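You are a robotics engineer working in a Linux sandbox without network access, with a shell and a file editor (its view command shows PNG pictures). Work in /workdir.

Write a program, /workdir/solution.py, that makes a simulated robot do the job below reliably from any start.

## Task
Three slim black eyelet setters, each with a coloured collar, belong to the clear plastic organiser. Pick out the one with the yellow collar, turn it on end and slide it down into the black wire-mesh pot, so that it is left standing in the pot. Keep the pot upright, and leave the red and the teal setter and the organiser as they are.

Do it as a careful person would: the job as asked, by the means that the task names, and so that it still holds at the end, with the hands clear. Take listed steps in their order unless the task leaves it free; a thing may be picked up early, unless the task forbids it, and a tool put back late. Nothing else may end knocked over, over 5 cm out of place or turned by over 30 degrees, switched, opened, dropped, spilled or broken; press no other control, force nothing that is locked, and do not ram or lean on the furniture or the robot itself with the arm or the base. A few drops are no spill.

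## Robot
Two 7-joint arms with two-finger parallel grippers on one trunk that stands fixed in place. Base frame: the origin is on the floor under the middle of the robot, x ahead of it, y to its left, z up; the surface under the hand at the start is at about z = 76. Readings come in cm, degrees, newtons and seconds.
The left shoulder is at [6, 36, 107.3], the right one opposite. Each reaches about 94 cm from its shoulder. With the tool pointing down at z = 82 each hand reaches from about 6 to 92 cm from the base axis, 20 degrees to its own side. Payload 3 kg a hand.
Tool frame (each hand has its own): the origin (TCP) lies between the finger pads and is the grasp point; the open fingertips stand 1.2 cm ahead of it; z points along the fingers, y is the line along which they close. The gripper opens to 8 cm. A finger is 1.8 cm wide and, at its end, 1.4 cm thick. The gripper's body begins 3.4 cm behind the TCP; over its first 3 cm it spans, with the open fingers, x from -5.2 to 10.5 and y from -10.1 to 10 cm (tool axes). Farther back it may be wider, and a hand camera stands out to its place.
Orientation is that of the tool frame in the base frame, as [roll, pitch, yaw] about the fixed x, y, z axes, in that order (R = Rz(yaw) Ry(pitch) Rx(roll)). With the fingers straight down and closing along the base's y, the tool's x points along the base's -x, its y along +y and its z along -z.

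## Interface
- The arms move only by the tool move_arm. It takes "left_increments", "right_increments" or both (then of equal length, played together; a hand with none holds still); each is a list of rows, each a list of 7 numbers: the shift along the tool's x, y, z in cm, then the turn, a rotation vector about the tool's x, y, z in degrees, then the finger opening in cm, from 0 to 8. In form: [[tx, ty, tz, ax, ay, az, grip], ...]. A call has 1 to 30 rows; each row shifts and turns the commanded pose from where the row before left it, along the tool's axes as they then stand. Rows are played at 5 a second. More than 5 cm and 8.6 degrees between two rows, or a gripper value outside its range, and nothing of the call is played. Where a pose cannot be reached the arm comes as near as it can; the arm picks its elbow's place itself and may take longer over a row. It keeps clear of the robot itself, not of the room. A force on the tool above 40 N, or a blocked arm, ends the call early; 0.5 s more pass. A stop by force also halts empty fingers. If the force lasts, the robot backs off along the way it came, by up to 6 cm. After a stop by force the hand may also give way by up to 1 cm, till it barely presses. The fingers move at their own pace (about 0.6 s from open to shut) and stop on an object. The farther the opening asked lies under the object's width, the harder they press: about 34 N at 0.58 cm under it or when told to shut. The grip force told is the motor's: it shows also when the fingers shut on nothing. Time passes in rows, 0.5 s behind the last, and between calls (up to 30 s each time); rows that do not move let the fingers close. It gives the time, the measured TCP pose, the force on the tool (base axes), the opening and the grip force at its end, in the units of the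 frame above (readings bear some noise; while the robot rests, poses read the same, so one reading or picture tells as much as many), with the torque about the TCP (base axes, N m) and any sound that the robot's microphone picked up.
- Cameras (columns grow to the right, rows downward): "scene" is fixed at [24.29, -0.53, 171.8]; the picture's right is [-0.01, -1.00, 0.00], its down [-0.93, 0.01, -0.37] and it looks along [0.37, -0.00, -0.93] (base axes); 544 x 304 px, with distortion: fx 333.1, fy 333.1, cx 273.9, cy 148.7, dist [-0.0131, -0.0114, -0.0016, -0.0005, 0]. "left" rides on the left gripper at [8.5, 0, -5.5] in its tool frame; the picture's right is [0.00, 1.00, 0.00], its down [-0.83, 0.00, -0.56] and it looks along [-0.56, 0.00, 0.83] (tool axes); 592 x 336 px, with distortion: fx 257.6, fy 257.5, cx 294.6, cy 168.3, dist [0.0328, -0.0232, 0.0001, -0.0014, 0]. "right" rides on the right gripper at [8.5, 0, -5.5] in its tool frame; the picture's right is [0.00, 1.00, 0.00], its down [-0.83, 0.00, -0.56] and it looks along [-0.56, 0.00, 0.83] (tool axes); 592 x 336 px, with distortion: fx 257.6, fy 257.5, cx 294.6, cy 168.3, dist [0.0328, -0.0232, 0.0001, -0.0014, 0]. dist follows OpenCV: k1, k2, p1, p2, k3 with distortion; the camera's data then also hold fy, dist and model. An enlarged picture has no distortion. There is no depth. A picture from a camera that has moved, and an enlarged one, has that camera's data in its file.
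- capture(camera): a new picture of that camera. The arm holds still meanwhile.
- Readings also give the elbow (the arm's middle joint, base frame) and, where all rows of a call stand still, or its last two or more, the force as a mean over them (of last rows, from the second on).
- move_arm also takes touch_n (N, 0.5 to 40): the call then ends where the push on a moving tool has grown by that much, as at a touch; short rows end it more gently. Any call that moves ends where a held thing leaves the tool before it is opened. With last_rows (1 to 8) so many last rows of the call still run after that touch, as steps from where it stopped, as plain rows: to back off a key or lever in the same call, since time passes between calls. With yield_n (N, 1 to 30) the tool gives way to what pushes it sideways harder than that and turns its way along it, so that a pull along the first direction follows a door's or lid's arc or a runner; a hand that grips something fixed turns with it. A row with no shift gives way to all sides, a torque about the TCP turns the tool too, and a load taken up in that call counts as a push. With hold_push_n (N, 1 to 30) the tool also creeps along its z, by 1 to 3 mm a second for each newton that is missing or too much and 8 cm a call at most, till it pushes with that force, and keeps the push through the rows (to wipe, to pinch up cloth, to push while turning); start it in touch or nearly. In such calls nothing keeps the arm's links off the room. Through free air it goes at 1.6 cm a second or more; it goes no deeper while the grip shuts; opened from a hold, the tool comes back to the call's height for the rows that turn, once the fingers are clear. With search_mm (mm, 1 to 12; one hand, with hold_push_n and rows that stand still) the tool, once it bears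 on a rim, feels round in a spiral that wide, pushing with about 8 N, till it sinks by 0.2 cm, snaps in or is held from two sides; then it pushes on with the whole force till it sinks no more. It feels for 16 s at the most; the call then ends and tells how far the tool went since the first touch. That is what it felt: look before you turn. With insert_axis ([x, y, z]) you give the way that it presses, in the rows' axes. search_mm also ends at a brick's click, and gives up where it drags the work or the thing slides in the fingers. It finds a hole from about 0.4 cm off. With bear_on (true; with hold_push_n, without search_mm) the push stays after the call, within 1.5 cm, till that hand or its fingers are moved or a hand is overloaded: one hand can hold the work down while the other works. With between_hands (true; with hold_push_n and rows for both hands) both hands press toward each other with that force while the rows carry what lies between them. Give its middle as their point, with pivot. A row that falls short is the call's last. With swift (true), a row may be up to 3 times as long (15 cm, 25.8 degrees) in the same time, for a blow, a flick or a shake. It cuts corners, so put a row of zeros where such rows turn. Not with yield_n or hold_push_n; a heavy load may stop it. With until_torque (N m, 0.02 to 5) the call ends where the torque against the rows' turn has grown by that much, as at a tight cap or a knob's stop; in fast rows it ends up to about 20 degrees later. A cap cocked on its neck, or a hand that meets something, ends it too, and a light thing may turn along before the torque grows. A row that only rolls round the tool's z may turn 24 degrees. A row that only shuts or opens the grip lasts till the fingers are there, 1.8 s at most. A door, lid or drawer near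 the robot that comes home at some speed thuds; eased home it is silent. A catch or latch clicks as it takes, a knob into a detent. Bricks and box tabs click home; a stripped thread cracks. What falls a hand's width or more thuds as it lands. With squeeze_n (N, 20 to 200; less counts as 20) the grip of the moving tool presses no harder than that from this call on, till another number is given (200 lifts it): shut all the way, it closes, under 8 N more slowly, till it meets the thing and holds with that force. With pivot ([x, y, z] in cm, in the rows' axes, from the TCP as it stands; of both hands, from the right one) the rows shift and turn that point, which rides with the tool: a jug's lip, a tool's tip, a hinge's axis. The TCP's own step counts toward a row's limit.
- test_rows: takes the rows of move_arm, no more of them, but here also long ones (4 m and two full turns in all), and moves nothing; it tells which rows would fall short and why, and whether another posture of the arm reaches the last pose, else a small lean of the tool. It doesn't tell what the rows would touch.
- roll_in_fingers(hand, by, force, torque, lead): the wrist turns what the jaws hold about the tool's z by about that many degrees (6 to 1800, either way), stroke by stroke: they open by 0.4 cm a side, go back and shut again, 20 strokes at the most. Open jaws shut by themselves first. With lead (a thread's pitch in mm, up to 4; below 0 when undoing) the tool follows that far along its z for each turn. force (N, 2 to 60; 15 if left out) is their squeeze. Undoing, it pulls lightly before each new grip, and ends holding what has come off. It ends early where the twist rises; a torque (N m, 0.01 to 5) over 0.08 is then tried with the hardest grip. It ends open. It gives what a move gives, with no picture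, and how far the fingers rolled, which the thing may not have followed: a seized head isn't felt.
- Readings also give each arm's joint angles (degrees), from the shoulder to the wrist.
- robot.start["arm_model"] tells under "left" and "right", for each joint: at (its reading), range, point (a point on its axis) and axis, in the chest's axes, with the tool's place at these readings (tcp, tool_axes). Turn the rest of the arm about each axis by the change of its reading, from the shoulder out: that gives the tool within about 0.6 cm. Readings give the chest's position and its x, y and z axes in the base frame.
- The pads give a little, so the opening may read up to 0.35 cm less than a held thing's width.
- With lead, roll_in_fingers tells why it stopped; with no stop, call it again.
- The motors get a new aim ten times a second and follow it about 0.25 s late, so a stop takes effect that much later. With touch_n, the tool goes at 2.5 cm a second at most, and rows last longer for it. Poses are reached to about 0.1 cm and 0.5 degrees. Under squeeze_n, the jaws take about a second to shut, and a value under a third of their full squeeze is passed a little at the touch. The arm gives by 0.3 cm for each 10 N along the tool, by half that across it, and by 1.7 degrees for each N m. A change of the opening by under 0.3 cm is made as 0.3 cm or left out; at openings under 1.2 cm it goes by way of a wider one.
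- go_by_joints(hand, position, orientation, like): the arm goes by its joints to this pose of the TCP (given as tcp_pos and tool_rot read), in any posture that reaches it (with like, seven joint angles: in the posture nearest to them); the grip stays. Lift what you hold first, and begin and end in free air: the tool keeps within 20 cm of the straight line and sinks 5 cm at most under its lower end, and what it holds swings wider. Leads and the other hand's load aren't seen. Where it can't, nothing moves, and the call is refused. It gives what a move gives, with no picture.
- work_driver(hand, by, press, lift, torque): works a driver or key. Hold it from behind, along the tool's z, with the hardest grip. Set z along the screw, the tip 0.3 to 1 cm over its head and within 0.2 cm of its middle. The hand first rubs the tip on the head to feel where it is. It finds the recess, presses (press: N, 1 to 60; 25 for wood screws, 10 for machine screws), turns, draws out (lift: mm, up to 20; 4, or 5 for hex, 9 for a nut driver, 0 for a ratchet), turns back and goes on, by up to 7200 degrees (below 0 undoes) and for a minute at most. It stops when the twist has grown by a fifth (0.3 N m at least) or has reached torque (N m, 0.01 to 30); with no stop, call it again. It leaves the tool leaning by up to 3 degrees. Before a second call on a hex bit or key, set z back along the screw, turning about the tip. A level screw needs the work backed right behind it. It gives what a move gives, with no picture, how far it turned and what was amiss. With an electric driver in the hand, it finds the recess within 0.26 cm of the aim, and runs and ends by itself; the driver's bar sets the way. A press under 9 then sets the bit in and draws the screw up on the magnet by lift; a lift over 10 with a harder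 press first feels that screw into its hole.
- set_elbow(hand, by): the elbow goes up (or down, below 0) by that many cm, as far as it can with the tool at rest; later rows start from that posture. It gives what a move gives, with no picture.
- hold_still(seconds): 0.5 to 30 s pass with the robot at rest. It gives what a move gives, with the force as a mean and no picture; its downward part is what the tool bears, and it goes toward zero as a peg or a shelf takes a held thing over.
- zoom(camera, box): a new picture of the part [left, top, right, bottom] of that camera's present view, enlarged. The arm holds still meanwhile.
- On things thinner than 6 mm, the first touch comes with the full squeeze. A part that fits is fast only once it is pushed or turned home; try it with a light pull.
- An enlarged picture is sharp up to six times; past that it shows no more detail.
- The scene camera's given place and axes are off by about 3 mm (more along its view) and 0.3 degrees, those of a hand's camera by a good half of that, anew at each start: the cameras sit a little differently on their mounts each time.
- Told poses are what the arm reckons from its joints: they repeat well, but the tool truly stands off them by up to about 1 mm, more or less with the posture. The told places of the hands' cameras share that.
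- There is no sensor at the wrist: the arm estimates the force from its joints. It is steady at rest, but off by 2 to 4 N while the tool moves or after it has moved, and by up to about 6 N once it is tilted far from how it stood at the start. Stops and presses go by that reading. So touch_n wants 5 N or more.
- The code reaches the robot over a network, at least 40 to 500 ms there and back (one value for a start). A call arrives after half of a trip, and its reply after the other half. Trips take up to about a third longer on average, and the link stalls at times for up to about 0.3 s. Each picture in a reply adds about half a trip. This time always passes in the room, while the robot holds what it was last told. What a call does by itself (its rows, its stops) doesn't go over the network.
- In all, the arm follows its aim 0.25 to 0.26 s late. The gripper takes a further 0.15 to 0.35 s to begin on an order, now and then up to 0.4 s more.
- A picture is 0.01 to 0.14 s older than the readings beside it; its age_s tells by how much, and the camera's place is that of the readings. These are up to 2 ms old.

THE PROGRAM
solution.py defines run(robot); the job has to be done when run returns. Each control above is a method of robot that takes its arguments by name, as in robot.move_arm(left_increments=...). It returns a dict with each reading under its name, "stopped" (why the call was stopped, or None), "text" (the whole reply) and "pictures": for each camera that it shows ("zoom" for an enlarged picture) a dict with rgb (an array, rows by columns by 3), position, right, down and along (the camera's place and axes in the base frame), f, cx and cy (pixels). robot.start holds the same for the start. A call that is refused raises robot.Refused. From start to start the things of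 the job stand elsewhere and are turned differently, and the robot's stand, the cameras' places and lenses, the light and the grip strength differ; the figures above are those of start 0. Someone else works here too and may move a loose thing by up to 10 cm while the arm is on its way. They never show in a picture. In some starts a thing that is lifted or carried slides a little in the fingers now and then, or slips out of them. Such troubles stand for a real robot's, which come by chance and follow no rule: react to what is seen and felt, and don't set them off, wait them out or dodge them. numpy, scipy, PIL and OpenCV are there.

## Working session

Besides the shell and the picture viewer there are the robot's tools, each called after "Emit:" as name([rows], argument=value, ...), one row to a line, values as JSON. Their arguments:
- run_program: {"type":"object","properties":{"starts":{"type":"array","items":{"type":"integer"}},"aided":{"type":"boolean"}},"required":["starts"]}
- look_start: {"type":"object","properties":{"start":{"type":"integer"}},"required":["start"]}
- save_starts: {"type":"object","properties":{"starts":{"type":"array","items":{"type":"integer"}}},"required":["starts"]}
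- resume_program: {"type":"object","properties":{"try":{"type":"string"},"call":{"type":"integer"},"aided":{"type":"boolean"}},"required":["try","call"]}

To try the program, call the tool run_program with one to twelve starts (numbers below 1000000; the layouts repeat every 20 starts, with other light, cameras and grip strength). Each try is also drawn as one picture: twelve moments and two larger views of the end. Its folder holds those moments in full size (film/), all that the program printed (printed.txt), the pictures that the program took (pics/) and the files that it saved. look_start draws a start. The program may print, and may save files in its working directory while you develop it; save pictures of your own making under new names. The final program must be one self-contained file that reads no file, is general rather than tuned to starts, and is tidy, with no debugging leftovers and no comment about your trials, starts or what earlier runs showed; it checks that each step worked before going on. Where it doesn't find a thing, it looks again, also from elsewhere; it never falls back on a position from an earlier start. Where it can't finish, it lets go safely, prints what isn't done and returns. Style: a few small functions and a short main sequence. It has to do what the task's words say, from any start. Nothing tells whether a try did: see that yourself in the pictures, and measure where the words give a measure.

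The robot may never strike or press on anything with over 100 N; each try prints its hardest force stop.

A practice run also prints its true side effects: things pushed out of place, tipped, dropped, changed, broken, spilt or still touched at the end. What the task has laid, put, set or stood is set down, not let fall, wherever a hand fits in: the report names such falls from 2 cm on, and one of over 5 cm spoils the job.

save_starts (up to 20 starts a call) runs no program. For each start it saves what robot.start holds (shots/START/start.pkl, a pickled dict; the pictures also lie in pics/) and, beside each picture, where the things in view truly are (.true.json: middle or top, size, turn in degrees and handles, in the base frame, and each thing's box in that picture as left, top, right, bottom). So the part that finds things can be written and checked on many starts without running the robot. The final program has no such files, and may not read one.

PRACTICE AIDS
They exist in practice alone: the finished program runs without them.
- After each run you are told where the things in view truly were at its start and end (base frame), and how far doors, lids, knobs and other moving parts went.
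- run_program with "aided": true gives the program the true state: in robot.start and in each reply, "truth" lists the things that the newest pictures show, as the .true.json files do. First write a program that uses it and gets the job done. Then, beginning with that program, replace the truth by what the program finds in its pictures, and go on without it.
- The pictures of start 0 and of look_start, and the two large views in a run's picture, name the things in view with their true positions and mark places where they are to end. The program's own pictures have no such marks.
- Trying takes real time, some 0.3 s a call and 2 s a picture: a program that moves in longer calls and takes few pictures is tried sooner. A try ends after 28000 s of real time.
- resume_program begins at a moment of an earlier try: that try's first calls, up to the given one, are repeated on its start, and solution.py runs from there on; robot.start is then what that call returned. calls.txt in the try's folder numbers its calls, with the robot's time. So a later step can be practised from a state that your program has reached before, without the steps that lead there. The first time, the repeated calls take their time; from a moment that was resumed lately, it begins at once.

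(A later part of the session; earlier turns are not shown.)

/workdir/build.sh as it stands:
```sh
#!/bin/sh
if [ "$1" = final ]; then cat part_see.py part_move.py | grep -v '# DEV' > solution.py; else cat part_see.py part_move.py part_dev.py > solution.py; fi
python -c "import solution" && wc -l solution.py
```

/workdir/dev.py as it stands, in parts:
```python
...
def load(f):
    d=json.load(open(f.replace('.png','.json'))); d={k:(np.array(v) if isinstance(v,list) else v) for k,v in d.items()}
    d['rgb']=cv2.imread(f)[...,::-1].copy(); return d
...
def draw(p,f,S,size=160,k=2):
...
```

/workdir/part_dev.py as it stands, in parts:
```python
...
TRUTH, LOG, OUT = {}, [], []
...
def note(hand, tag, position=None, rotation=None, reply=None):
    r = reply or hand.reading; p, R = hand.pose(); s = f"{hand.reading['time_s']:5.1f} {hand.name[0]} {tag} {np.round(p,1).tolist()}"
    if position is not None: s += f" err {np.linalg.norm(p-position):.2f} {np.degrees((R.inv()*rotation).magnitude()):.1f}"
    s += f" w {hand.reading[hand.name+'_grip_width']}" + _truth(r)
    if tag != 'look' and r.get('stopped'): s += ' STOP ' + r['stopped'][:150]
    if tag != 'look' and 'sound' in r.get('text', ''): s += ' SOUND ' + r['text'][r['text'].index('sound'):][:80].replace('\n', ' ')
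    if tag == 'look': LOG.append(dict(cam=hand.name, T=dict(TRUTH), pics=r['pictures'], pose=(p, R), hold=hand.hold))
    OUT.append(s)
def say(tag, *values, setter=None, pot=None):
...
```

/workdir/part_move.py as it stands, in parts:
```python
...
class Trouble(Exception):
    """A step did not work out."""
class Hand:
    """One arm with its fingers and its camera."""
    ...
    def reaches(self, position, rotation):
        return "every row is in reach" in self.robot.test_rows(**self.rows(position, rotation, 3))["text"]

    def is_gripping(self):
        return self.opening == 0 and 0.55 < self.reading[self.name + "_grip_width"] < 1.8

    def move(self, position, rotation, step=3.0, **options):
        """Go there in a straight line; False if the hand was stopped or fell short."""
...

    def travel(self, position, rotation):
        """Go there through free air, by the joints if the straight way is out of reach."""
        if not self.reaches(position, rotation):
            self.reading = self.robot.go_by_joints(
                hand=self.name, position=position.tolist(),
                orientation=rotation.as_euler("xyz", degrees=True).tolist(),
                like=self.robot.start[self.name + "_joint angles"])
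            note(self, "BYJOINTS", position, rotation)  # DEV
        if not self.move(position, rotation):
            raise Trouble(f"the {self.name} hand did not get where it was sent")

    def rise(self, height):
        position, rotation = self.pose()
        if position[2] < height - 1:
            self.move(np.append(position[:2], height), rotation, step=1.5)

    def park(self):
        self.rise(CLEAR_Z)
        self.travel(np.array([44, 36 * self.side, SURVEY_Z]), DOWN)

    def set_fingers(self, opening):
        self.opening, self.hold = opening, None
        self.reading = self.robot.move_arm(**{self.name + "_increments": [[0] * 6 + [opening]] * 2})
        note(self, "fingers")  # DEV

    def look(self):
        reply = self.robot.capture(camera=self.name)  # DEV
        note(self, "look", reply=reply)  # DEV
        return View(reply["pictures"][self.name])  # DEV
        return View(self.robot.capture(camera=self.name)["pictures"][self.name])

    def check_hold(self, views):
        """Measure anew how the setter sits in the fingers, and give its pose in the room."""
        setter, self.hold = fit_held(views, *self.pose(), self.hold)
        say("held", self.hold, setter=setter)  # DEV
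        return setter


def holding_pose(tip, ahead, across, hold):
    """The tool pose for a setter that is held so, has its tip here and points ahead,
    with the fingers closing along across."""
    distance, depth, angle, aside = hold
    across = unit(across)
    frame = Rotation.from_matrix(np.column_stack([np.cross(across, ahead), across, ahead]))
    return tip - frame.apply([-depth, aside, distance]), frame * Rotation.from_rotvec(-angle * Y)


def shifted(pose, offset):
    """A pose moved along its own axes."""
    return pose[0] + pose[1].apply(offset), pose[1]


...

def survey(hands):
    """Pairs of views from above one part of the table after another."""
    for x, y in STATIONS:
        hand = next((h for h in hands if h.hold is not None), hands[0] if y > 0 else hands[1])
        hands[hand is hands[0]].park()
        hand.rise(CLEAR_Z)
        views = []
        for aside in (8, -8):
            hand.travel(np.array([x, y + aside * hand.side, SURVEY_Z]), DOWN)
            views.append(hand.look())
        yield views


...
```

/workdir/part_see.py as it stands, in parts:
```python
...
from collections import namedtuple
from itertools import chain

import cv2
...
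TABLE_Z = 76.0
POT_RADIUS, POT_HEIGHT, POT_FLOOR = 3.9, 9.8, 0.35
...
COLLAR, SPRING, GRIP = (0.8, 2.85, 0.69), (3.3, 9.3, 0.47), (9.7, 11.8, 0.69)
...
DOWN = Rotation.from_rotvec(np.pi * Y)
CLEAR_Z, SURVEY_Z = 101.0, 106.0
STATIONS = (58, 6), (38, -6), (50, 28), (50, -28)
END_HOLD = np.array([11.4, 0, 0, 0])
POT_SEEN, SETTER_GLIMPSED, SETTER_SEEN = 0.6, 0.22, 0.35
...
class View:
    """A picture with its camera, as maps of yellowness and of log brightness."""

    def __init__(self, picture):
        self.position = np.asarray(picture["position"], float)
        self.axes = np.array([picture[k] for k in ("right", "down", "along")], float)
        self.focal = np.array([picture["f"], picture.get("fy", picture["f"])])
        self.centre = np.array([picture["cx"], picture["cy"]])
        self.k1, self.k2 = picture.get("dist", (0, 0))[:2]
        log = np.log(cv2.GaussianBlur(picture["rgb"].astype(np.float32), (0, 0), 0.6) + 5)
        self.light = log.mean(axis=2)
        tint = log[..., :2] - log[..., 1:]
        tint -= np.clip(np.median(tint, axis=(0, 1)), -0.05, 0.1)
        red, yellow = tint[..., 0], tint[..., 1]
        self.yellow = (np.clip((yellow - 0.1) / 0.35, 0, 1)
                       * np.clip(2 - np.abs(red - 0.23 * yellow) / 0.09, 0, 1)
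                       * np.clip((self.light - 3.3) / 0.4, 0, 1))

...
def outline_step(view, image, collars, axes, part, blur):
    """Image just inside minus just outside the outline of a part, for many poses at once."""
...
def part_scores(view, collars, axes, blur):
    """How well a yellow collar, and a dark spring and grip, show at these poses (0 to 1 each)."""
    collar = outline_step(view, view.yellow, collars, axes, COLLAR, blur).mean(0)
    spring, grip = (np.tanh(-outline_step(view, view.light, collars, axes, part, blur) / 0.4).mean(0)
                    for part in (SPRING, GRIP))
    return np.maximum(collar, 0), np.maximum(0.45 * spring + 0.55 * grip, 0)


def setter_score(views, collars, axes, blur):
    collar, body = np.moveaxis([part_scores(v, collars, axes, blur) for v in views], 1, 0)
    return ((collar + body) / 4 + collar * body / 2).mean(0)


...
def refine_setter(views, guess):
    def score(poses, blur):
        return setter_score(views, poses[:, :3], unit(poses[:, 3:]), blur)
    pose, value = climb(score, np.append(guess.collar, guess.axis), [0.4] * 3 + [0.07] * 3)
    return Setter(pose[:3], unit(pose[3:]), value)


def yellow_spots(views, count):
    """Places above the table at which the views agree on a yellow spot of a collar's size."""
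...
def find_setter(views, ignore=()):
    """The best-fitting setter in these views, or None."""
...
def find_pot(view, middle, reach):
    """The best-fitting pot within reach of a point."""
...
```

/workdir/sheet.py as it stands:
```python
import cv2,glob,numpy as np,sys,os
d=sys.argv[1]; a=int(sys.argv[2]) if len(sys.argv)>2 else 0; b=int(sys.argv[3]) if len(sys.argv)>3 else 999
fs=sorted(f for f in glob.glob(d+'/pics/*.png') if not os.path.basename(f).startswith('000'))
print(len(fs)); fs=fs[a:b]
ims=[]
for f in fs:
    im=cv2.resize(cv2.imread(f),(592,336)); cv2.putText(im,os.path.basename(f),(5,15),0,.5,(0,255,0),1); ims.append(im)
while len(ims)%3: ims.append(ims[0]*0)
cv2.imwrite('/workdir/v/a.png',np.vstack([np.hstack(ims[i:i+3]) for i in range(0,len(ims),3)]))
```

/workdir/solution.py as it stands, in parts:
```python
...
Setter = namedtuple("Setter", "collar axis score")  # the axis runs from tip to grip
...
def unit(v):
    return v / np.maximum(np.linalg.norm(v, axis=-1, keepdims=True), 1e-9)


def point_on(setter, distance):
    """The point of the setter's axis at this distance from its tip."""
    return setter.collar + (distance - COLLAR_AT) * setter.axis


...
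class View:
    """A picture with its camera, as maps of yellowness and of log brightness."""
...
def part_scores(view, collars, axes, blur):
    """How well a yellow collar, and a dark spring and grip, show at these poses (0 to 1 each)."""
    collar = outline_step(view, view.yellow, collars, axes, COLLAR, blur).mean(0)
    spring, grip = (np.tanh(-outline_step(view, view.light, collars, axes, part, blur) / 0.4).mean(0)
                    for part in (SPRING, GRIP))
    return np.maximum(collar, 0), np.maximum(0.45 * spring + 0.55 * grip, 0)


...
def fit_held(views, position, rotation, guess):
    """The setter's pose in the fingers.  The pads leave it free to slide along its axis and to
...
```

```bash
cd /workdir && for i in 9 10 11; do echo == $i; cut -c1-200 runs/005_start$i/log.txt; done; python sheet.py runs/005_start9
```

```text
== 9
  0.0 l look [60.6, 17.7, 107.3] w 8.0 yell[81.5, 6.2, 84.0] -90.0/57 tool[43.4, -13.8, 80.9] 162.0/0
      pot?  pot [77.8, -38.9] score 0.36 ERR 42.60
  2.9 r move [44.0, -36.0, 106.0] err 0.06 0.5 w 8.0 yell[81.5, 6.2, 84.0] -90.0/57 tool[43.4, -13.8, 80.9] 162.0/0
  4.1 l move [57.9, 14.0, 106.0] err 0.09 0.1 w 8.0 yell[81.5, 6.2, 84.0] -90.0/57 tool[43.4, -13.8, 80.9] 162.0/0
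  4.1 l look [57.9, 14.0, 106.0] w 8.0 yell[81.5, 6.2, 84.0] -90.0/57 tool[43.4, -13.8, 80.9] 162.0/0
  6.3 l move [58.0, -2.0, 105.9] err 0.11 0.2 w 8.0 yell[81.5, 6.2, 84.0] -90.0/57 tool[43.4, -13.8, 80.9] 162.0/0
  6.3 l look [58.0, -2.0, 105.9] w 8.0 yell[81.5, 6.2, 84.0] -90.0/57 tool[43.4, -13.8, 80.9] 162.0/0
      pot?  pot [66.5, 3.2] score 0.40 ERR 28.71
 11.1 l move [44.2, 36.2, 106.1] err 0.26 0.6 w 8.0 yell[81.5, 6.2, 84.0] -90.0/57 tool[43.4, -13.8, 80.9] 162.0/0
 13.5 r move [37.9, -14.1, 105.9] err 0.19 0.5 w 8.0 yell[81.5, 6.2, 84.0] -90.0/57 tool[43.4, -13.8, 80.9] 162.0/0
 13.5 r look [37.9, -14.1, 105.9] w 8.0 yell[81.5, 6.2, 84.0] -90.0/57 tool[43.4, -13.8, 80.9] 162.0/0
 15.7 r move [37.9, 2.0, 106.0] err 0.09 0.5 w 8.0 yell[81.5, 6.2, 84.0] -90.0/57 tool[43.4, -13.8, 80.9] 162.0/0
 15.7 r look [37.9, 2.0, 106.0] w 8.0 yell[81.5, 6.2, 84.0] -90.0/57 tool[43.4, -13.8, 80.9] 162.0/0
      pot?  pot [43.3, -13.5] score 1.10 ERR 0.32
      setter?  mid [81.7, 6.4, 84.1] ax [0.84, 0.02, 0.55] score 0.39 ERR ax 0.25 lat 0.21
 21.4 r move [44.0, -36.0, 105.9] err 0.11 0.6 w 8.0 yell[81.5, 6.2, 84.0] -90.0/57 tool[43.4, -13.8, 80.9] 162.0/0
 25.1 l move [74.6, 6.2, 99.1] err 0.12 0.4 w 8.0 yell[81.5, 6.2, 84.0] -90.0/57 tool[43.4, -13.8, 80.9] 162.0/0 lid 144.1
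 27.8 l move [76.7, 11.1, 94.7] err 0.11 0.3 w 8.0 yell[81.5, 6.2, 84.0] -90.0/57 tool[43.4, -13.8, 80.9] 162.0/0 lid 144.1
 27.8 l look [76.7, 11.1, 94.7] w 8.0 yell[81.5, 6.2, 84.0] -90.0/57 tool[43.4, -13.8, 80.9] 162.0/0 lid 144.1
 30.8 l move [76.9, 1.5, 94.7] err 0.09 0.4 w 8.0 yell[81.5, 6.2, 84.0] -90.0/57 tool[43.4, -13.8, 80.9] 162.0/0 lid 144.1
 30.8 l look [76.9, 1.5, 94.7] w 8.0 yell[81.5, 6.2, 84.0] -90.0/57 tool[43.4, -13.8, 80.9] 162.0/0 lid 144.1
 34.0 l move [78.1, 6.4, 92.0] err 0.07 0.4 w 8.0 yell[81.5, 6.2, 84.0] -90.0/57 tool[43.4, -13.8, 80.9] 162.0/0 lid 144.1
 34.0 l look [78.1, 6.4, 92.0] w 8.0 yell[81.5, 6.2, 84.0] -90.0/57 tool[43.4, -13.8, 80.9] 162.0/0 lid 144.1
      inspect [0.8199999928474426, 0.6700000166893005, 0.7799999713897705] mid [81.9, 6.5, 83.9] ax [0.85, 0.02, 0.53] score 0.76 ERR ax 0.26 lat 0.39
 36.3 l fingers [78.1, 6.3, 92.0] w 2.99 yell[81.5, 6.2, 84.0] -90.0/57 tool[43.4, -13.8, 80.9] 162.0/0 lid 144.1
 37.5 l move [80.0, 6.5, 88.4] err 0.08 0.4 w 2.99 yell[81.5, 6.2, 84.0] -90.0/57 tool[43.4, -13.8, 80.9] 162.0/0 lid 144.1
 40.6 l move [81.8, 6.5, 84.6] err 0.04 0.3 w 2.99 yell[81.5, 6.2, 84.0] -90.0/57 tool[43.4, -13.8, 80.9] 162.0/0 lid 144.2
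 42.0 l fingers [81.8, 6.5, 84.7] w 0.9 yell[81.5, 6.4, 84.0] -90.0/57 tool[43.4, -13.8, 80.9] 162.0/0 lid 144.2
 44.5 l move [81.8, 6.5, 96.9] err 0.15 0.1 w 0.9 yell[81.5, 6.4, 96.2] -90.0/57 tool[43.4, -13.8, 80.9] 162.0/0 lid 144.4
 44.5 l look [81.8, 6.5, 96.9] w 0.9 yell[81.5, 6.4, 96.2] -90.0/57 tool[43.4, -13.8, 80.9] 162.0/0 lid 144.4
      held [5.03, 0.87, 1.61, 0.18] mid [81.8, 6.7, 95.9] ax [0.92, 0.01, 0.4] score 1.24 ERR ax 0.18 lat 0.48
 49.0 l move [51.8, 6.5, 98.2] err 0.08 0.3 w 0.9 yell[51.8, 6.5, 97.5] 178.0/36 tool[43.4, -13.8, 80.9] 162.0/0
 50.5 r fingers [44.0, -36.0, 105.9] w 3.22 yell[51.8, 6.5, 97.5] 178.0/36 tool[43.4, -13.8, 80.9] 162.0/0
 53.5 r move [47.9, -5.9, 100.3] err 0.15 0.4 w 3.22 yell[51.8, 6.4, 97.5] 178.0/36 tool[43.4, -13.8, 80.9] 162.0/0
 49.0 l look [51.8, 6.5, 98.2] w 0.9 yell[51.8, 6.5, 97.5] 178.0/36 tool[43.4, -13.8, 80.9] 162.0/0
 53.5 r look [47.9, -5.9, 100.3] w 3.22 yell[51.8, 6.5, 97.5] 178.0/36 tool[43.4, -13.8, 80.9] 162.0/0
      held [5.06, 1.0, 1.68, 0.23] mid [52.0, 6.2, 97.2] ax [-0.0, -0.76, 0.65] score 1.63 ERR ax 0.04 lat 0.48
 55.5 r move [52.2, -2.5, 104.4] err 0.18 0.1 w 3.22 yell[51.8, 6.5, 97.5] 178.0/36 tool[43.4, -13.8, 80.9] 162.0/0
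 57.6 r move [52.0, -0.6, 102.9] err 2.09 0.4 w 3.22 yell[51.8, 6.5, 97.4] 178.0/36 tool[43.4, -13.8, 80.9] 162.0/0 STOP stopped in row 7 (right hand): the force on the tool changed by as much as was 
 59.0 r fingers [52.0, -0.6, 102.9] w 0.0 yell[51.8, 6.5, 97.5] 178.0/36 tool[43.4, -13.8, 80.9] 162.0/0
 60.7 r fingers [52.0, -0.6, 102.9] w 3.19 yell[51.8, 6.5, 97.4] 178.0/36 tool[43.4, -13.8, 80.9] 162.0/0
 61.9 r move [52.0, -3.6, 105.4] err 0.08 0.3 w 3.19 yell[51.7, 6.5, 97.5] 178.0/36 tool[43.4, -13.8, 80.9] 162.0/0
== 10
  0.0 l look [51.8, 14.8, 111.9] w 8.01 yell[86.5, 6.2, 84.0] -90.0/57 tool[57.7, -12.5, 80.9] 96.0/0
      pot?  pot [57.9, -12.7] score 0.71 ERR 0.29
      setter?  mid [86.8, 6.1, 83.8] ax [0.83, 0.04, 0.55] score 0.36 ERR ax 0.11 lat 0.36
  4.2 r move [44.0, -36.0, 106.0] err 0.05 0.1 w 8.01 yell[86.5, 6.2, 84.0] -90.0/57 tool[57.7, -12.5, 80.9] 96.0/0
  7.4 l move [79.5, 5.7, 98.9] err 0.10 0.2 w 8.01 yell[86.5, 6.2, 84.0] -90.0/57 tool[57.7, -12.5, 80.9] 96.0/0 lid 144.1
 10.2 l move [81.5, 10.7, 94.3] err 0.07 0.2 w 8.01 yell[86.5, 6.2, 84.0] -90.0/57 tool[57.7, -12.5, 80.9] 96.0/0 lid 144.1
 10.2 l look [81.5, 10.7, 94.3] w 8.01 yell[86.5, 6.2, 84.0] -90.0/57 tool[57.7, -12.5, 80.9] 96.0/0 lid 144.1
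 13.6 l move [81.8, 1.1, 94.3] err 0.21 0.2 w 8.01 yell[86.5, 6.2, 84.0] -90.0/57 tool[57.7, -12.5, 80.9] 96.0/0 lid 144.1
 13.6 l look [81.8, 1.1, 94.3] w 8.01 yell[86.5, 6.2, 84.0] -90.0/57 tool[57.7, -12.5, 80.9] 96.0/0 lid 144.1
 16.2 l move [83.2, 5.8, 91.8] err 0.20 0.2 w 8.01 yell[86.5, 6.2, 84.0] -90.0/57 tool[57.7, -12.5, 80.9] 96.0/0 lid 144.1
 16.2 l look [83.2, 5.8, 91.8] w 8.01 yell[86.5, 6.2, 84.0] -90.0/57 tool[57.7, -12.5, 80.9] 96.0/0 lid 144.1
      inspect [0.8399999737739563, 0.6700000166893005, 0.7799999713897705] mid [86.7, 6.2, 84.0] ax [0.84, 0.02, 0.54] score 0.76 ERR ax 0.13 lat 0.11
 19.2 l fingers [83.2, 5.8, 91.7] w 3.04 yell[86.5, 6.2, 84.0] -90.0/57 tool[57.7, -12.5, 80.9] 96.0/0 lid 144.1
 20.6 l move [84.9, 6.2, 88.4] err 0.08 0.2 w 3.04 yell[86.5, 6.2, 84.0] -90.0/57 tool[57.7, -12.5, 80.9] 96.0/0 lid 144.1
 23.6 l move [86.6, 6.1, 84.8] err 0.12 0.2 w 3.04 yell[86.5, 6.2, 84.0] -90.0/57 tool[57.7, -12.5, 80.9] 96.0/0 lid 144.1
 25.1 l fingers [86.6, 6.1, 84.8] w 0.92 yell[86.5, 6.1, 84.0] -90.0/57 tool[57.7, -12.5, 80.9] 96.0/0 lid 144.2
 26.6 l move [86.6, 6.1, 90.7] err 6.28 0.0 w 0.0 yell[86.7, 6.5, 84.1] -137.0/57 tool[57.7, -12.5, 80.9] 96.0/0 lid 144.2 STOP stopped in row 5 (left hand): the held thing left the tool; the commande
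== 11
  0.0 l look [56.6, 22.2, 111.3] w 7.99 yell[76.5, 1.2, 84.0] -90.0/57 tool[48.7, -14.6, 80.9] -18.0/0
      pot?  pot [48.6, -14.3] score 0.79 ERR 0.35
      setter?  mid [76.3, 1.3, 84.1] ax [0.84, 0.03, 0.55] score 0.49 ERR ax -0.16 lat 0.22
  3.8 r move [44.0, -36.0, 106.0] err 0.06 0.1 w 7.99 yell[76.5, 1.2, 84.0] -90.0/57 tool[48.7, -14.6, 80.9] -18.0/0
  7.1 l move [68.9, 1.1, 99.2] err 0.06 0.3 w 7.99 yell[76.5, 1.2, 84.0] -90.0/57 tool[48.7, -14.6, 80.9] -18.0/0 lid 144.1
 10.0 l move [71.2, 6.0, 94.6] err 0.12 0.5 w 7.99 yell[76.5, 1.2, 84.0] -90.0/57 tool[48.7, -14.6, 80.9] -18.0/0 lid 144.1
 10.0 l look [71.2, 6.0, 94.6] w 7.99 yell[76.5, 1.2, 84.0] -90.0/57 tool[48.7, -14.6, 80.9] -18.0/0 lid 144.1
 14.2 l move [71.4, -3.8, 94.6] err 0.04 0.3 w 7.99 yell[76.5, 1.2, 84.0] -90.0/57 tool[48.7, -14.6, 80.9] -18.0/0 lid 144.1
 14.2 l look [71.4, -3.8, 94.6] w 7.99 yell[76.5, 1.2, 84.0] -90.0/57 tool[48.7, -14.6, 80.9] -18.0/0 lid 144.1
 17.7 l move [72.5, 1.2, 92.0] err 0.06 0.3 w 7.99 yell[76.5, 1.2, 84.0] -90.0/57 tool[48.7, -14.6, 80.9] -18.0/0 lid 144.1
 17.7 l look [72.5, 1.2, 92.0] w 7.99 yell[76.5, 1.2, 84.0] -90.0/57 tool[48.7, -14.6, 80.9] -18.0/0 lid 144.1
      inspect [0.7799999713897705, 0.6499999761581421, 0.7599999904632568] mid [76.6, 1.1, 84.0] ax [0.86, 0.01, 0.51] score 0.73 ERR ax 0.05 lat 0.16
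 20.6 l fingers [72.5, 1.2, 92.0] w 3.04 yell[76.5, 1.2, 84.0] -90.0/57 tool[48.7, -14.6, 80.9] -18.0/0 lid 144.1
 22.3 l move [74.8, 1.0, 88.4] err 0.07 0.2 w 3.04 yell[76.5, 1.2, 84.0] -90.0/57 tool[48.7, -14.6, 80.9] -18.0/0 lid 144.1
 25.7 l move [76.5, 1.2, 84.7] err 0.17 0.2 w 3.04 yell[76.5, 1.2, 84.0] -90.0/57 tool[48.7, -14.6, 80.9] -18.0/0 lid 144.1
 27.4 l fingers [76.5, 1.2, 84.8] w 0.92 yell[76.5, 1.2, 84.0] -90.0/57 tool[48.7, -14.6, 80.9] -18.0/0 lid 144.1
 30.1 l move [76.6, 1.2, 97.0] err 0.12 0.1 w 0.92 yell[76.6, 1.2, 96.2] -89.0/57 tool[48.7, -14.6, 80.9] -18.0/0 lid 144.2
 30.1 l look [76.6, 1.2, 97.0] w 0.92 yell[76.6, 1.1, 96.2] -90.0/57 tool[48.7, -14.6, 80.9] -18.0/0 lid 144.2
      held [5.16, 0.81, 1.47, -0.12] mid [76.6, 1.0, 96.0] ax [0.86, 0.01, 0.5] score 1.13 ERR ax -0.10 lat 0.16
 35.6 l move [52.1, 6.4, 98.2] err 0.03 0.2 w 0.92 yell[52.1, 6.2, 97.5] 180.0/42 tool[48.7, -14.6, 80.9] -18.0/0
 37.4 r fingers [44.0, -36.0, 106.1] w 3.22 yell[52.1, 6.2, 97.5] 180.0/42 tool[48.7, -14.6, 80.9] -18.0/0
 40.9 r move [48.0, -5.9, 100.3] err 0.06 0.2 w 3.22 yell[52.1, 6.2, 97.5] 180.0/42 tool[48.7, -14.6, 80.9] -18.0/0
 35.6 l look [52.1, 6.4, 98.2] w 0.92 yell[52.1, 6.2, 97.5] 180.0/42 tool[48.7, -14.6, 80.9] -18.0/0
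 40.9 r look [48.0, -5.9, 100.3] w 3.22 yell[52.1, 6.2, 97.5] 180.0/42 tool[48.7, -14.6, 80.9] -18.0/0
      held [5.15, 0.7, 1.49, -0.03] mid [52.1, 6.3, 97.4] ax [0.0, -0.72, 0.69] score 1.82 ERR ax -0.14 lat 0.02
 44.2 r move [52.1, -1.9, 105.2] err 0.06 0.3 w 3.22 yell[52.1, 6.2, 97.5] 180.0/42 tool[48.7, -14.6, 80.9] -18.0/0
 47.2 r move [52.1, 1.4, 102.1] err 0.05 0.2 w 3.22 yell[52.1, 6.2, 97.5] 180.0/42 tool[48.7, -14.6, 80.9] -18.0/0
 48.9 r fingers [52.1, 1.4, 102.2] w 1.31 yell[52.1, 6.2, 97.5] -180.0/45 tool[48.7, -14.6, 80.9] -18.0/0
 50.6 l fingers [52.1, 6.4, 98.3] w 4.01 yell[52.1, 6.2, 97.4] -180.0/45 tool[48.7, -14.6, 80.9] -18.0/0
 52.5 l move [52.1, 11.4, 104.5] err 0.05 0.0 w 4.01 yell[52.1, 6.2, 97.4] -180.0/45 tool[48.7, -14.6, 80.9] -18.0/0
 57.3 l move [44.0, 36.0, 105.9] err 0.10 0.2 w 4.01 yell[52.0, 6.2, 97.4] -180.0/45 tool[48.7, -14.6, 80.9] -18.0/0
 60.5 r move [50.1, -14.4, 100.5] err 0.10 0.3 w 1.3 yell[49.4, -14.4, 93.9] 179.0/6 tool[48.7, -14.6, 80.9] -18.0/0
 60.5 r look [50.1, -14.4, 100.5] w 1.3 yell[49.4, -14.4, 93.9] 179.0/6 tool[48.7, -14.6, 80.9] -18.0/0
      held [11.52, -0.06, 0.02, 0.11] mid [49.3, -14.3, 93.7] ax [0.12, 0.0, 0.99] score 1.35 ERR ax -0.23 lat 0.17
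      over  pot [48.6, -14.4] score 0.75 ERR 0.17
 66.7 r move [50.3, -14.5, 89.8] err 0.07 0.6 w 1.3 yell[49.7, -14.5, 83.2] -180.0/6 tool[48.7, -14.6, 80.9] -18.0/0
 66.7 r look [50.3, -14.5, 89.8] w 1.3 yell[49.7, -14.5, 83.2] -180.0/6 tool[48.7, -14.6, 80.9] -18.0/0
      around  pot [48.6, -14.4] score 0.83 ERR 0.20
 71.2 r move [50.4, -14.4, 87.7] err 1.86 0.3 w 1.3 yell[49.8, -14.4, 81.1] -180.0/5 tool[48.7, -14.6, 80.9] -18.0/0 STOP stopped in row 14 (right hand): the force on the tool changed by as much as wa
 73.0 r fingers [50.3, -14.5, 87.7] w 2.59 yell[50.4, -14.3, 81.0] 179.0/14 tool[48.7, -14.6, 80.9] -18.0/0
 75.7 r move [50.3, -14.5, 101.0] err 0.06 0.0 w 2.59 yell[50.4, -14.3, 81.0] 179.0/14 tool[48.7, -14.6, 80.9] -18.0/0
 77.4 r move [51.6, -18.4, 101.0] err 0.06 0.0 w 2.59 yell[50.4, -14.3, 81.0] 179.0/14 tool[48.7, -14.6, 80.9] -18.0/0
 77.4 r look [51.6, -18.4, 101.0] w 2.59 yell[50.4, -14.3, 81.0] 179.0/14 tool[48.7, -14.6, 80.9] -18.0/0
 79.9 r move [51.6, -10.4, 101.0] err 0.06 0.2 w 2.59 yell[50.4, -14.3, 81.0] 179.0/14 tool[48.7, -14.6, 80.9] -18.0/0
 79.9 r look [51.6, -10.4, 101.0] w 2.59 yell[50.4, -14.3, 81.0] 179.0/14 tool[48.7, -14.6, 80.9] -18.0/0
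      verify [[1.03, 0.15, 0.36], [0.66, -0.0, 1.9], [3.56, 0.66, 12.13], [9.74, 11.92, 5.41]] pot [48.5, -14.4] score 0.69 ERR 0.25
 84.2 r move [44.0, -36.0, 105.9] err 0.13 0.4 w 2.59 yell[50.4, -14.3, 81.0] 179.0/14 tool[48.7, -14.6, 80.9] -18.0/0
10
```

View /workdir/v/a.png

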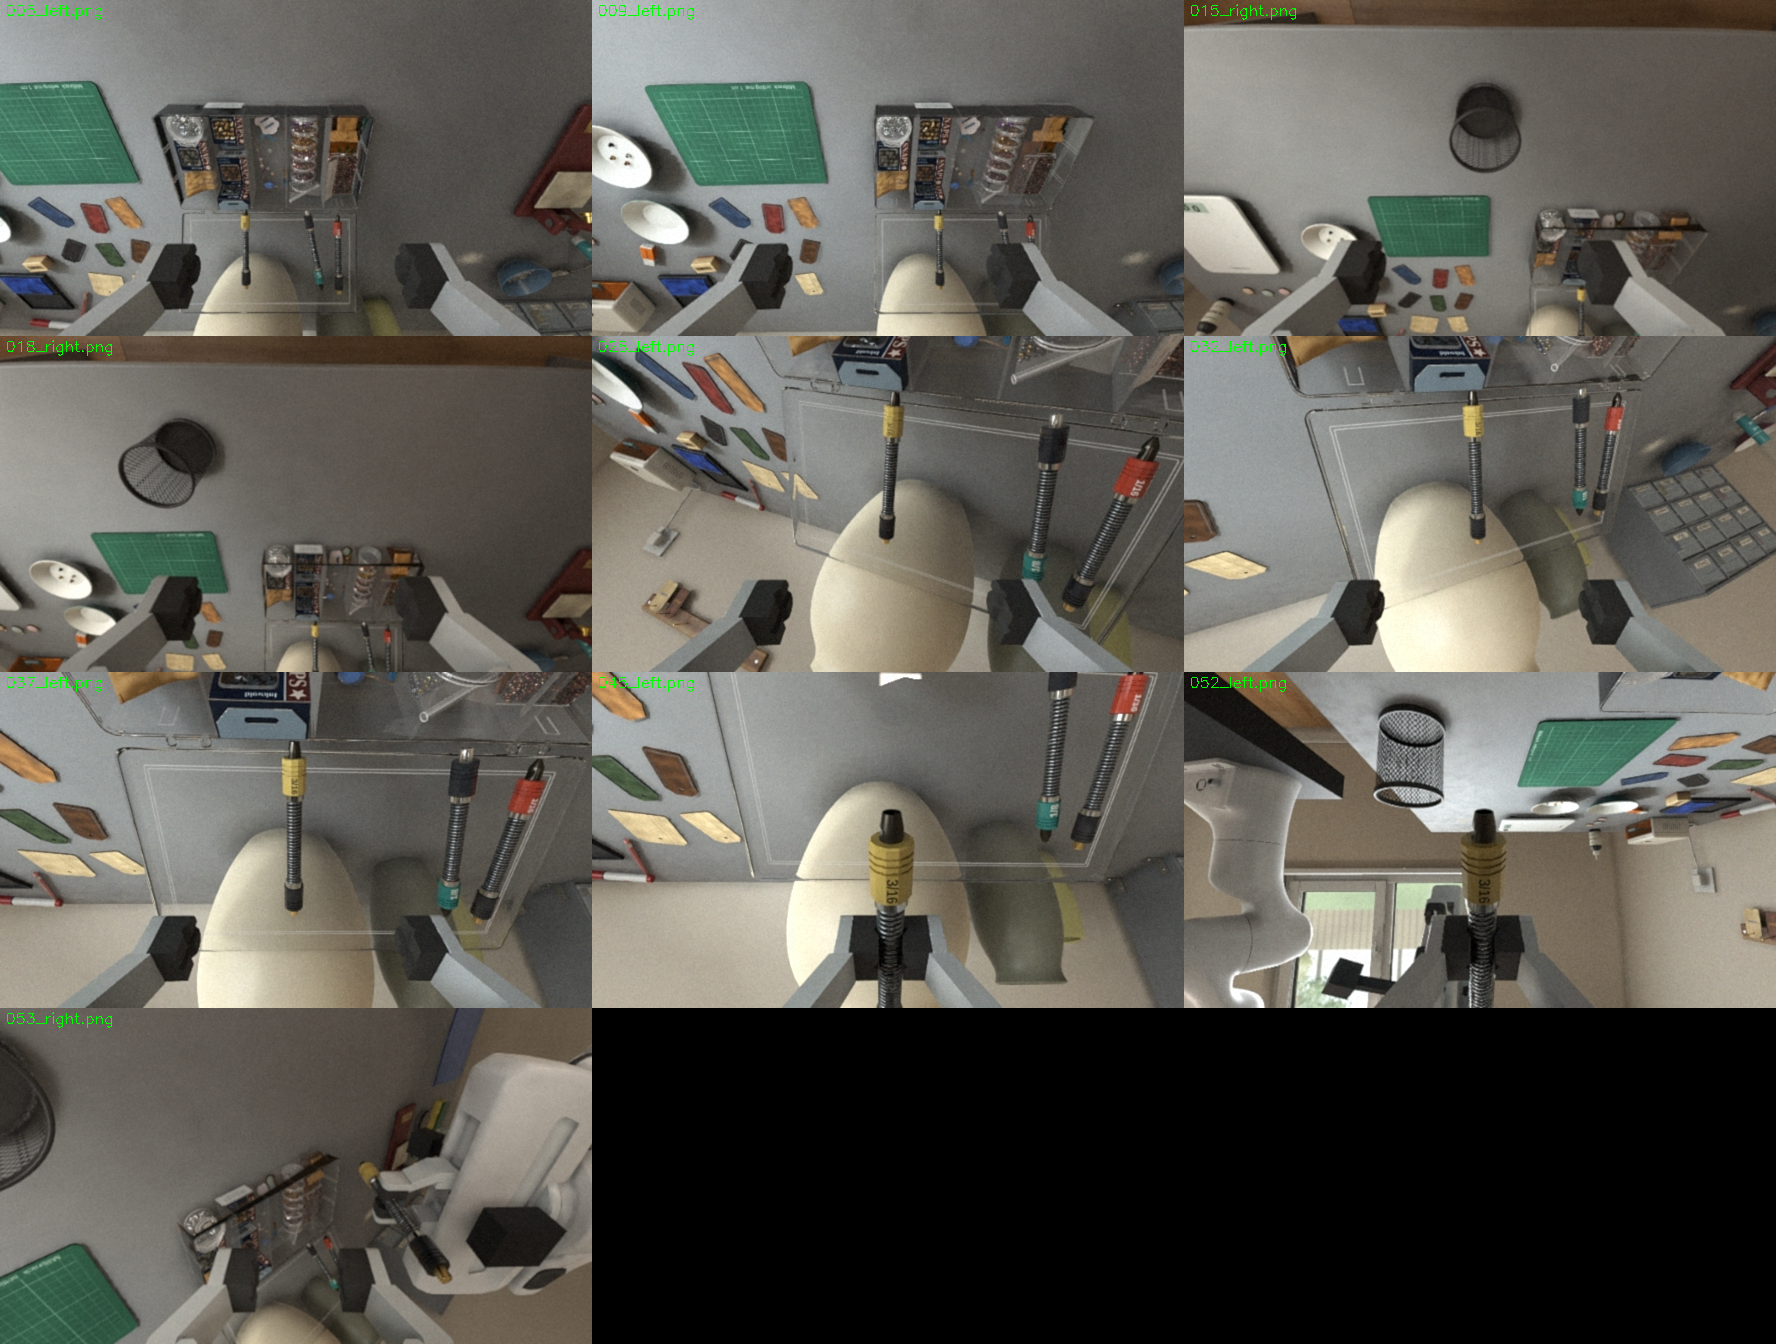

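```bash
cd /workdir && cat > t5.py <<'EOF'
import pickle,numpy as np,sys,cv2
import solution as S, dev
L=pickle.load(open('runs/005_start9/log.pkl','rb'))
own,w=L[-2],L[-1]
V=[S.View(own['pics']['left']),S.View(w['pics']['right'])]
p,R=own['pose']
T=w['T']; c=np.array(T['yellow eyelet setter']['centre']); g=np.array(T['yellow setter grip']['centre']); print(c,g,T['yellow setter grip'])
ax=S.unit(g-c); print(ax)
tr=S.Setter(c-(4.65-S.COLLAR_AT)*ax,ax,0)
a=R.inv().apply(-ax); print('ahead',a,np.arctan2(a[0],a[2]),R.inv().apply(tr.collar-p))
for guess in ([5,.7,1.456,0],[5.03,.87,1.61,.18]):
  for vs in (V,V[:1],V[1:]):
    f,h=S.fit_held(vs,p,R,np.array(guess)); print(np.round(h,2),round(f.score,2),[np.round(S.part_scores(v,f.collar[None],f.axis[None],.2),2).ravel() for v in V],np.round(S.point_on(f,10.75)-S.point_on(tr,10.75),2))
print([np.round(S.part_scores(v,tr.collar[None],tr.axis[None],.2),2).ravel() for v in V])
f,h=S.fit_held(V,p,R,np.array([5.03,.87,1.61,.18]))
cv2.imwrite('v/a.png',np.hstack([dev.draw(q,ff,S,200,2) for q in (own['pics']['left'],w['pics']['right']) for ff in (tr,f)]))
EOF
python t5.py
```

```text
[51.8  6.5 97.5] [ 51.8   3.8 101.1] {'name': 'yellow setter grip', 'centre': [51.8, 3.8, 101.1], 'handles': [[51.8, 3.0, 102.4]], 'moves': 'slides', 'axis': [0.0, -0.59, 0.81], 'now': -0.0, 'shut_open': [0.0, 4.0]}
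[ 0.  -0.6  0.8]
ahead [ 9.93709218e-01 -1.72084569e-16  1.11991028e-01] 1.4585698694746372 [3.32247711 0.03       0.82527928]
[5.16 0.43 1.42 0.21] 1.67 [array([0.7 , 0.05], dtype=float32), array([0.33, 0.7 ], dtype=float32)] [0.18 0.15 0.19]
[4.83 0.76 1.41 0.24] 0.82 [array([0.83, 0.  ], dtype=float32), array([0.07, 0.27], dtype=float32)] [ 0.21 -0.29  0.31]
[ 4.89  0.56  1.44 -0.2 ] 1.14 [array([0.1, 0. ], dtype=float32), array([0.58, 0.59], dtype=float32)] [-0.23 -0.19  0.27]
[5.05 0.99 1.68 0.22] 1.65 [array([0.73, 0.  ], dtype=float32), array([0.55, 0.4 ], dtype=float32)] [ 0.19 -1.31 -1.22]
[4.73 0.92 1.44 0.26] 0.83 [array([0.89, 0.  ], dtype=float32), array([0.07, 0.17], dtype=float32)] [ 0.23 -0.57  0.2 ]
[5.32 1.   1.66 0.24] 0.94 [array([0.67, 0.  ], dtype=float32), array([0.69, 0.28], dtype=float32)] [ 0.21 -1.05 -1.31]
[array([0.36, 0.  ], dtype=float32), array([0.62, 0.44], dtype=float32)]
```

View /workdir/v/a.png

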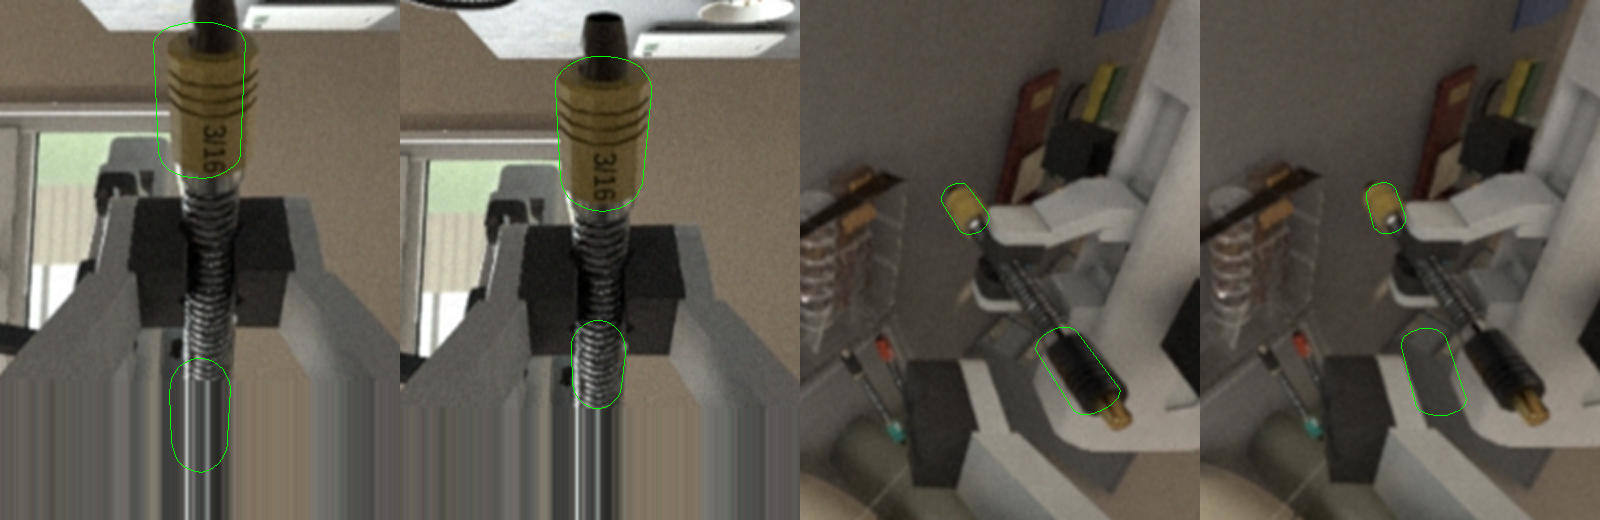

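```bash
cd /workdir && python - <<'EOF'
s=open('part_see.py').read()
s=s.replace('''    """A picture with its camera, as maps of yellowness and of log brightness."""''','''    """A picture with its camera, as maps of log brightness, blackness and yellowness."""''')
s=s.replace('''        tint = log[..., :2] - log[..., 1:]
''','''        self.black = np.clip((np.median(self.light) - self.light - 0.1) / 0.7, 0, 1)
        tint = log[..., :2] - log[..., 1:]
''')
s=s.replace('''    return np.maximum(collar, 0), np.maximum(0.45 * spring + 0.55 * grip, 0)''','''    black = outline_step(view, view.black, collars, axes, GRIP, blur).mean(0)
    return np.maximum(collar, 0), np.maximum(0.35 * spring + 0.25 * grip + 0.4 * black, 0)''')
s=s.replace("from itertools import chain\n","")
s=s.replace("STATIONS = (58, 6), (38, -6), (50, 28), (50, -28)","STATIONS = (58, 6), (36, -10), (58, -18), (40, 24), (44, -34)")
s=s.replace("END_HOLD = np.array([11.4, 0, 0, 0])","MIDDLE_HOLD, END_HOLD = np.array([5.0, 0.7, np.pi / 2, 0]), np.array([11.4, 0, 0, 0])")
open('part_see.py','w').write(s)
s=open('part_move.py').read()
a=s.index("    def check_hold("); b=s.index("def holding_pose")
s=s[:a]+'''    def check_hold(self, views, expected):
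        """Measure how the setter now sits in the fingers, and give its pose in the room."""
        setter, self.hold = fit_held(views, *self.pose(), expected)
        say("held", self.hold, setter=setter)  # DEV
        return setter


'''+s[b:]
a=s.index("def survey(")
s=s[:a]+'''def survey(hands, stations):
    """Pairs of views from above one part of the table after another."""
    for x, y in stations:
        hand, other = sorted(hands, key=lambda h: (h.hold is None, -h.side * y))
        other.park()
        hand.rise(CLEAR_Z)
        views = []
        for aside in (8, -8):
            hand.travel(np.array([x, y + aside * hand.side, SURVEY_Z]), DOWN)
            views.append(hand.look())
        yield views


def locate_pot(hands):
    for views in survey(hands, sorted(STATIONS)):
        pot = max((find_pot(view, view.position + 17 * X, 26) for view in views), key=lambda p: p.score)
        say("pot?", pot=pot)  # DEV
        if pot.score > POT_SEEN:
            return pot
    raise Trouble("no upright pot was found")


def middle_grasp(setter):
    """The tool pose for taking a lying setter by its spring, the camera on the tip's side."""
    hold = MIDDLE_HOLD - [0, 0, 0.2 * np.arcsin(setter.axis[2]), 0]
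    return holding_pose(point_on(setter, 0), -setter.axis, np.cross(Z, setter.axis), hold)


def inspect(hand, setter):
    """Look at the setter from both sides and from just above the grasp; None if it isn't there."""
    position, rotation = middle_grasp(setter)
    hand.travel(*shifted((position, rotation), -16 * Z))
    views = []
    for roll, distance in ((0.42, 12), (-0.42, 12), (0, 8)):
        pose = shifted((position, rotation * Rotation.from_rotvec(roll * X)), -distance * Z)
        if hand.reaches(*pose):
            hand.travel(*pose)
            views.append(hand.look())
    if len(views) < 2:
        raise Trouble("the setter is out of reach")
    fit = refine_setter(views, setter)
    say("inspect", [float(setter_score([v], fit.collar[None], fit.axis[None], 0.2)[0]) for v in views], setter=fit)  # DEV
    if min(setter_score([v], fit.collar[None], fit.axis[None], 0.2)[0] for v in views) < SETTER_SEEN:
        return None
    return fit


def locate_setter(hands):
    for views in survey(hands, STATIONS):
        setter = find_setter(views)
        say("setter?", setter=setter)  # DEV
        if setter and setter.score > SETTER_GLIMPSED:
            return setter
    raise Trouble("the yellow setter was not found")


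def pick_up(hands, setter):
    hand, other = hands if setter.collar[1] > -8 else hands[::-1]
    other.park()
    setter = inspect(hand, setter)
    if setter is None:
        raise Trouble("the setter is no longer where it was")
    pose = middle_grasp(setter)
    hand.travel(*shifted(pose, -4 * Z), opening=3.0)
    hand.move(*pose, step=0.35, touch_n=6)
    if np.linalg.norm(hand.pose()[0] - pose[0]) > 0.6:
        raise Trouble("the fingers met something on the way to the setter")
    hand.set_fingers(0)
    if not hand.is_gripping():
        hand.set_fingers(3.0)
        raise Trouble("the fingers missed the setter")
    hand.hold = MIDDLE_HOLD - [0, 0, 0.2 * np.arcsin(setter.axis[2]), 0]
    hand.rise(CLEAR_Z - 4)


def hand_over(giver, taker):
    """Pass the setter on, so that it points out of the taker's fingers."""
    ahead = unit(giver.side * Y - Z)
    tip = np.array([52, 9.5 * giver.side, 94])
    giver.travel(*holding_pose(tip, ahead, np.cross(ahead, Z), giver.hold))
    pose = holding_pose(tip, ahead, np.cross(X, ahead), END_HOLD)
    views = []
    for offset in ([4, -6.4 * giver.side, -4], [8, -2 * giver.side, -6]):
        taker.travel(*shifted(pose, offset), opening=4.4)
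        views.append(taker.look())
    giver.look()  # DEV
    setter = giver.check_hold(views, MIDDLE_HOLD)
    pose = holding_pose(point_on(setter, 0), -setter.axis, np.cross(setter.axis, X), END_HOLD)
    taker.travel(*shifted(pose, -5 * Z))
    taker.look()  # DEV
    if taker.move(*pose, step=0.5, touch_n=6):
        taker.set_fingers(0)
    if not taker.is_gripping():
        taker.set_fingers(4.4)
        taker.move(*shifted(pose, -6 * Z))
        raise Trouble("the second hand missed the setter")
    taker.hold = END_HOLD
    giver.set_fingers(4.0)
    giver.move(*shifted(giver.pose(), -8 * Z), step=2)
    giver.park()


def standing_pose(hand, pot, height):
    """The tool pose that has the setter's tip this high over the pot's floor, and the setter
    leaning a little, so that it settles against the far rim."""
    tip = pot.foot + 0.5 * X + (POT_FLOOR + height) * Z
    return holding_pose(tip, -unit(Z + 0.1 * X), Y, hand.hold)


def stand_in_pot(hand, pot):
    for _ in range(4):
        pose = standing_pose(hand, pot, POT_HEIGHT + 3)
        hand.travel(*pose)
        view = hand.look()
        hand.check_hold([view], END_HOLD)
        pot = find_pot(view, pot.foot, 13)
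        say("over", pot=pot)  # DEV
        if pot.score < POT_SEEN:
            raise Trouble("the pot is no longer where it was")
        if np.linalg.norm((standing_pose(hand, pot, 0)[0] - pose[0])[:2]) < 0.5:
            break
    else:
        raise Trouble("the setter could not be brought over the pot")
    free = hand.move(*standing_pose(hand, pot, 2), step=0.5, touch_n=6)
    around = find_pot(hand.look(), pot.foot, 13)
    say("around", pot=around)  # DEV
    if not free or np.linalg.norm(around.foot - pot.foot) > 1.2:
        raise Trouble("the setter did not go into the pot")
    if hand.move(*standing_pose(hand, pot, -2), step=0.2, touch_n=5):
        raise Trouble("the pot's floor was not felt")
    hand.set_fingers(2.6)
    hand.rise(CLEAR_Z)
    return pot


def stands_in(hand, pot):
    """Whether the pot is seen upright, with the yellow collar down on its floor."""
    views = []
    for aside in (-4, 4):
        hand.travel(pot.foot + [3, aside, CLEAR_Z - TABLE_Z], DOWN)
        views.append(hand.look())
    pot = find_pot(views[-1], pot.foot, 13)
    spots = [spot - pot.foot for spot in yellow_spots(views, 4)]
    say("verify", spots, pot=pot)  # DEV
    return pot.score > POT_SEEN and any(np.hypot(x, y) < POT_RADIUS and z < 5 for x, y, z in spots)


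def do_job(hands):
    """Take the job from wherever it stands to its end."""
    pot = locate_pot(hands)
    if all(hand.hold is None for hand in hands):
        pick_up(hands, locate_setter(hands))
    hand, other = sorted(hands, key=lambda h: h.hold is None)
    if hand.hold[0] < GRIP[0]:
        hand_over(hand, other)
        hand = other
    pot = stand_in_pot(hand, pot)
    if not stands_in(hand, pot):
        raise Trouble("the setter is not seen standing in the pot")
    hand.park()


def run(robot):
    hands = Hand(robot, "left"), Hand(robot, "right")
    note(hands[0], "look", reply=robot.start)  # DEV
    for _ in range(6):
        try:
            do_job(hands)
            print("Done: the yellow setter stands in the pot.")
            return
        except (Trouble, robot.Refused) as trouble:
            print("Starting over:", trouble)
            say("TROUBLE", str(trouble))  # DEV
    print("Not done")
'''
s=s.replace('''    def travel(self, position, rotation):
        """Go there through free air, by the joints if the straight way is out of reach."""
''','''    def travel(self, position, rotation, opening=None):
        """Go there through free air, by the joints if the straight way is out of reach."""
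        self.opening = opening or self.opening
''')
s=s.replace('''    def park(self):
        self.rise(CLEAR_Z)
        self.travel(np.array([44, 36 * self.side, SURVEY_Z]), DOWN)
''','''    def park(self):
        place = np.array([44, 36 * self.side, SURVEY_Z])
        if np.linalg.norm(self.pose()[0] - place) > 1:
            self.rise(CLEAR_Z)
            self.travel(place, DOWN)
''')
open('part_move.py','w').write(s)
s=open('part_dev.py').read()
s=s.replace("LOG.append(dict(cam=hand.name,","LOG.append(dict(n=len(OUT), cam=hand.name,")
open('part_dev.py','w').write(s)
EOF
cat > brief.py <<'EOF'
import sys,glob,re
for d in sorted(glob.glob(f'runs/{sys.argv[1]}_start*'),key=lambda d:int(d.split('start')[1])):
    L=open(d+'/log.txt').read().splitlines()
    print('==',d, L[-1][:6], re.findall(r'yell.*?/\d+ tool.*?/\d+',' '.join(L[-3:]))[-1:])
    for l in L:
        if 'TROUBLE' in l or 'BYJ' in l or ('STOP' in l and 'changed by' not in l) or 'SOUND' in l or (len(sys.argv)>2 and re.search(sys.argv[2],l)): print('  ',l.strip()[:190])
EOF
./build.sh
```

```text
530 solution.py
```

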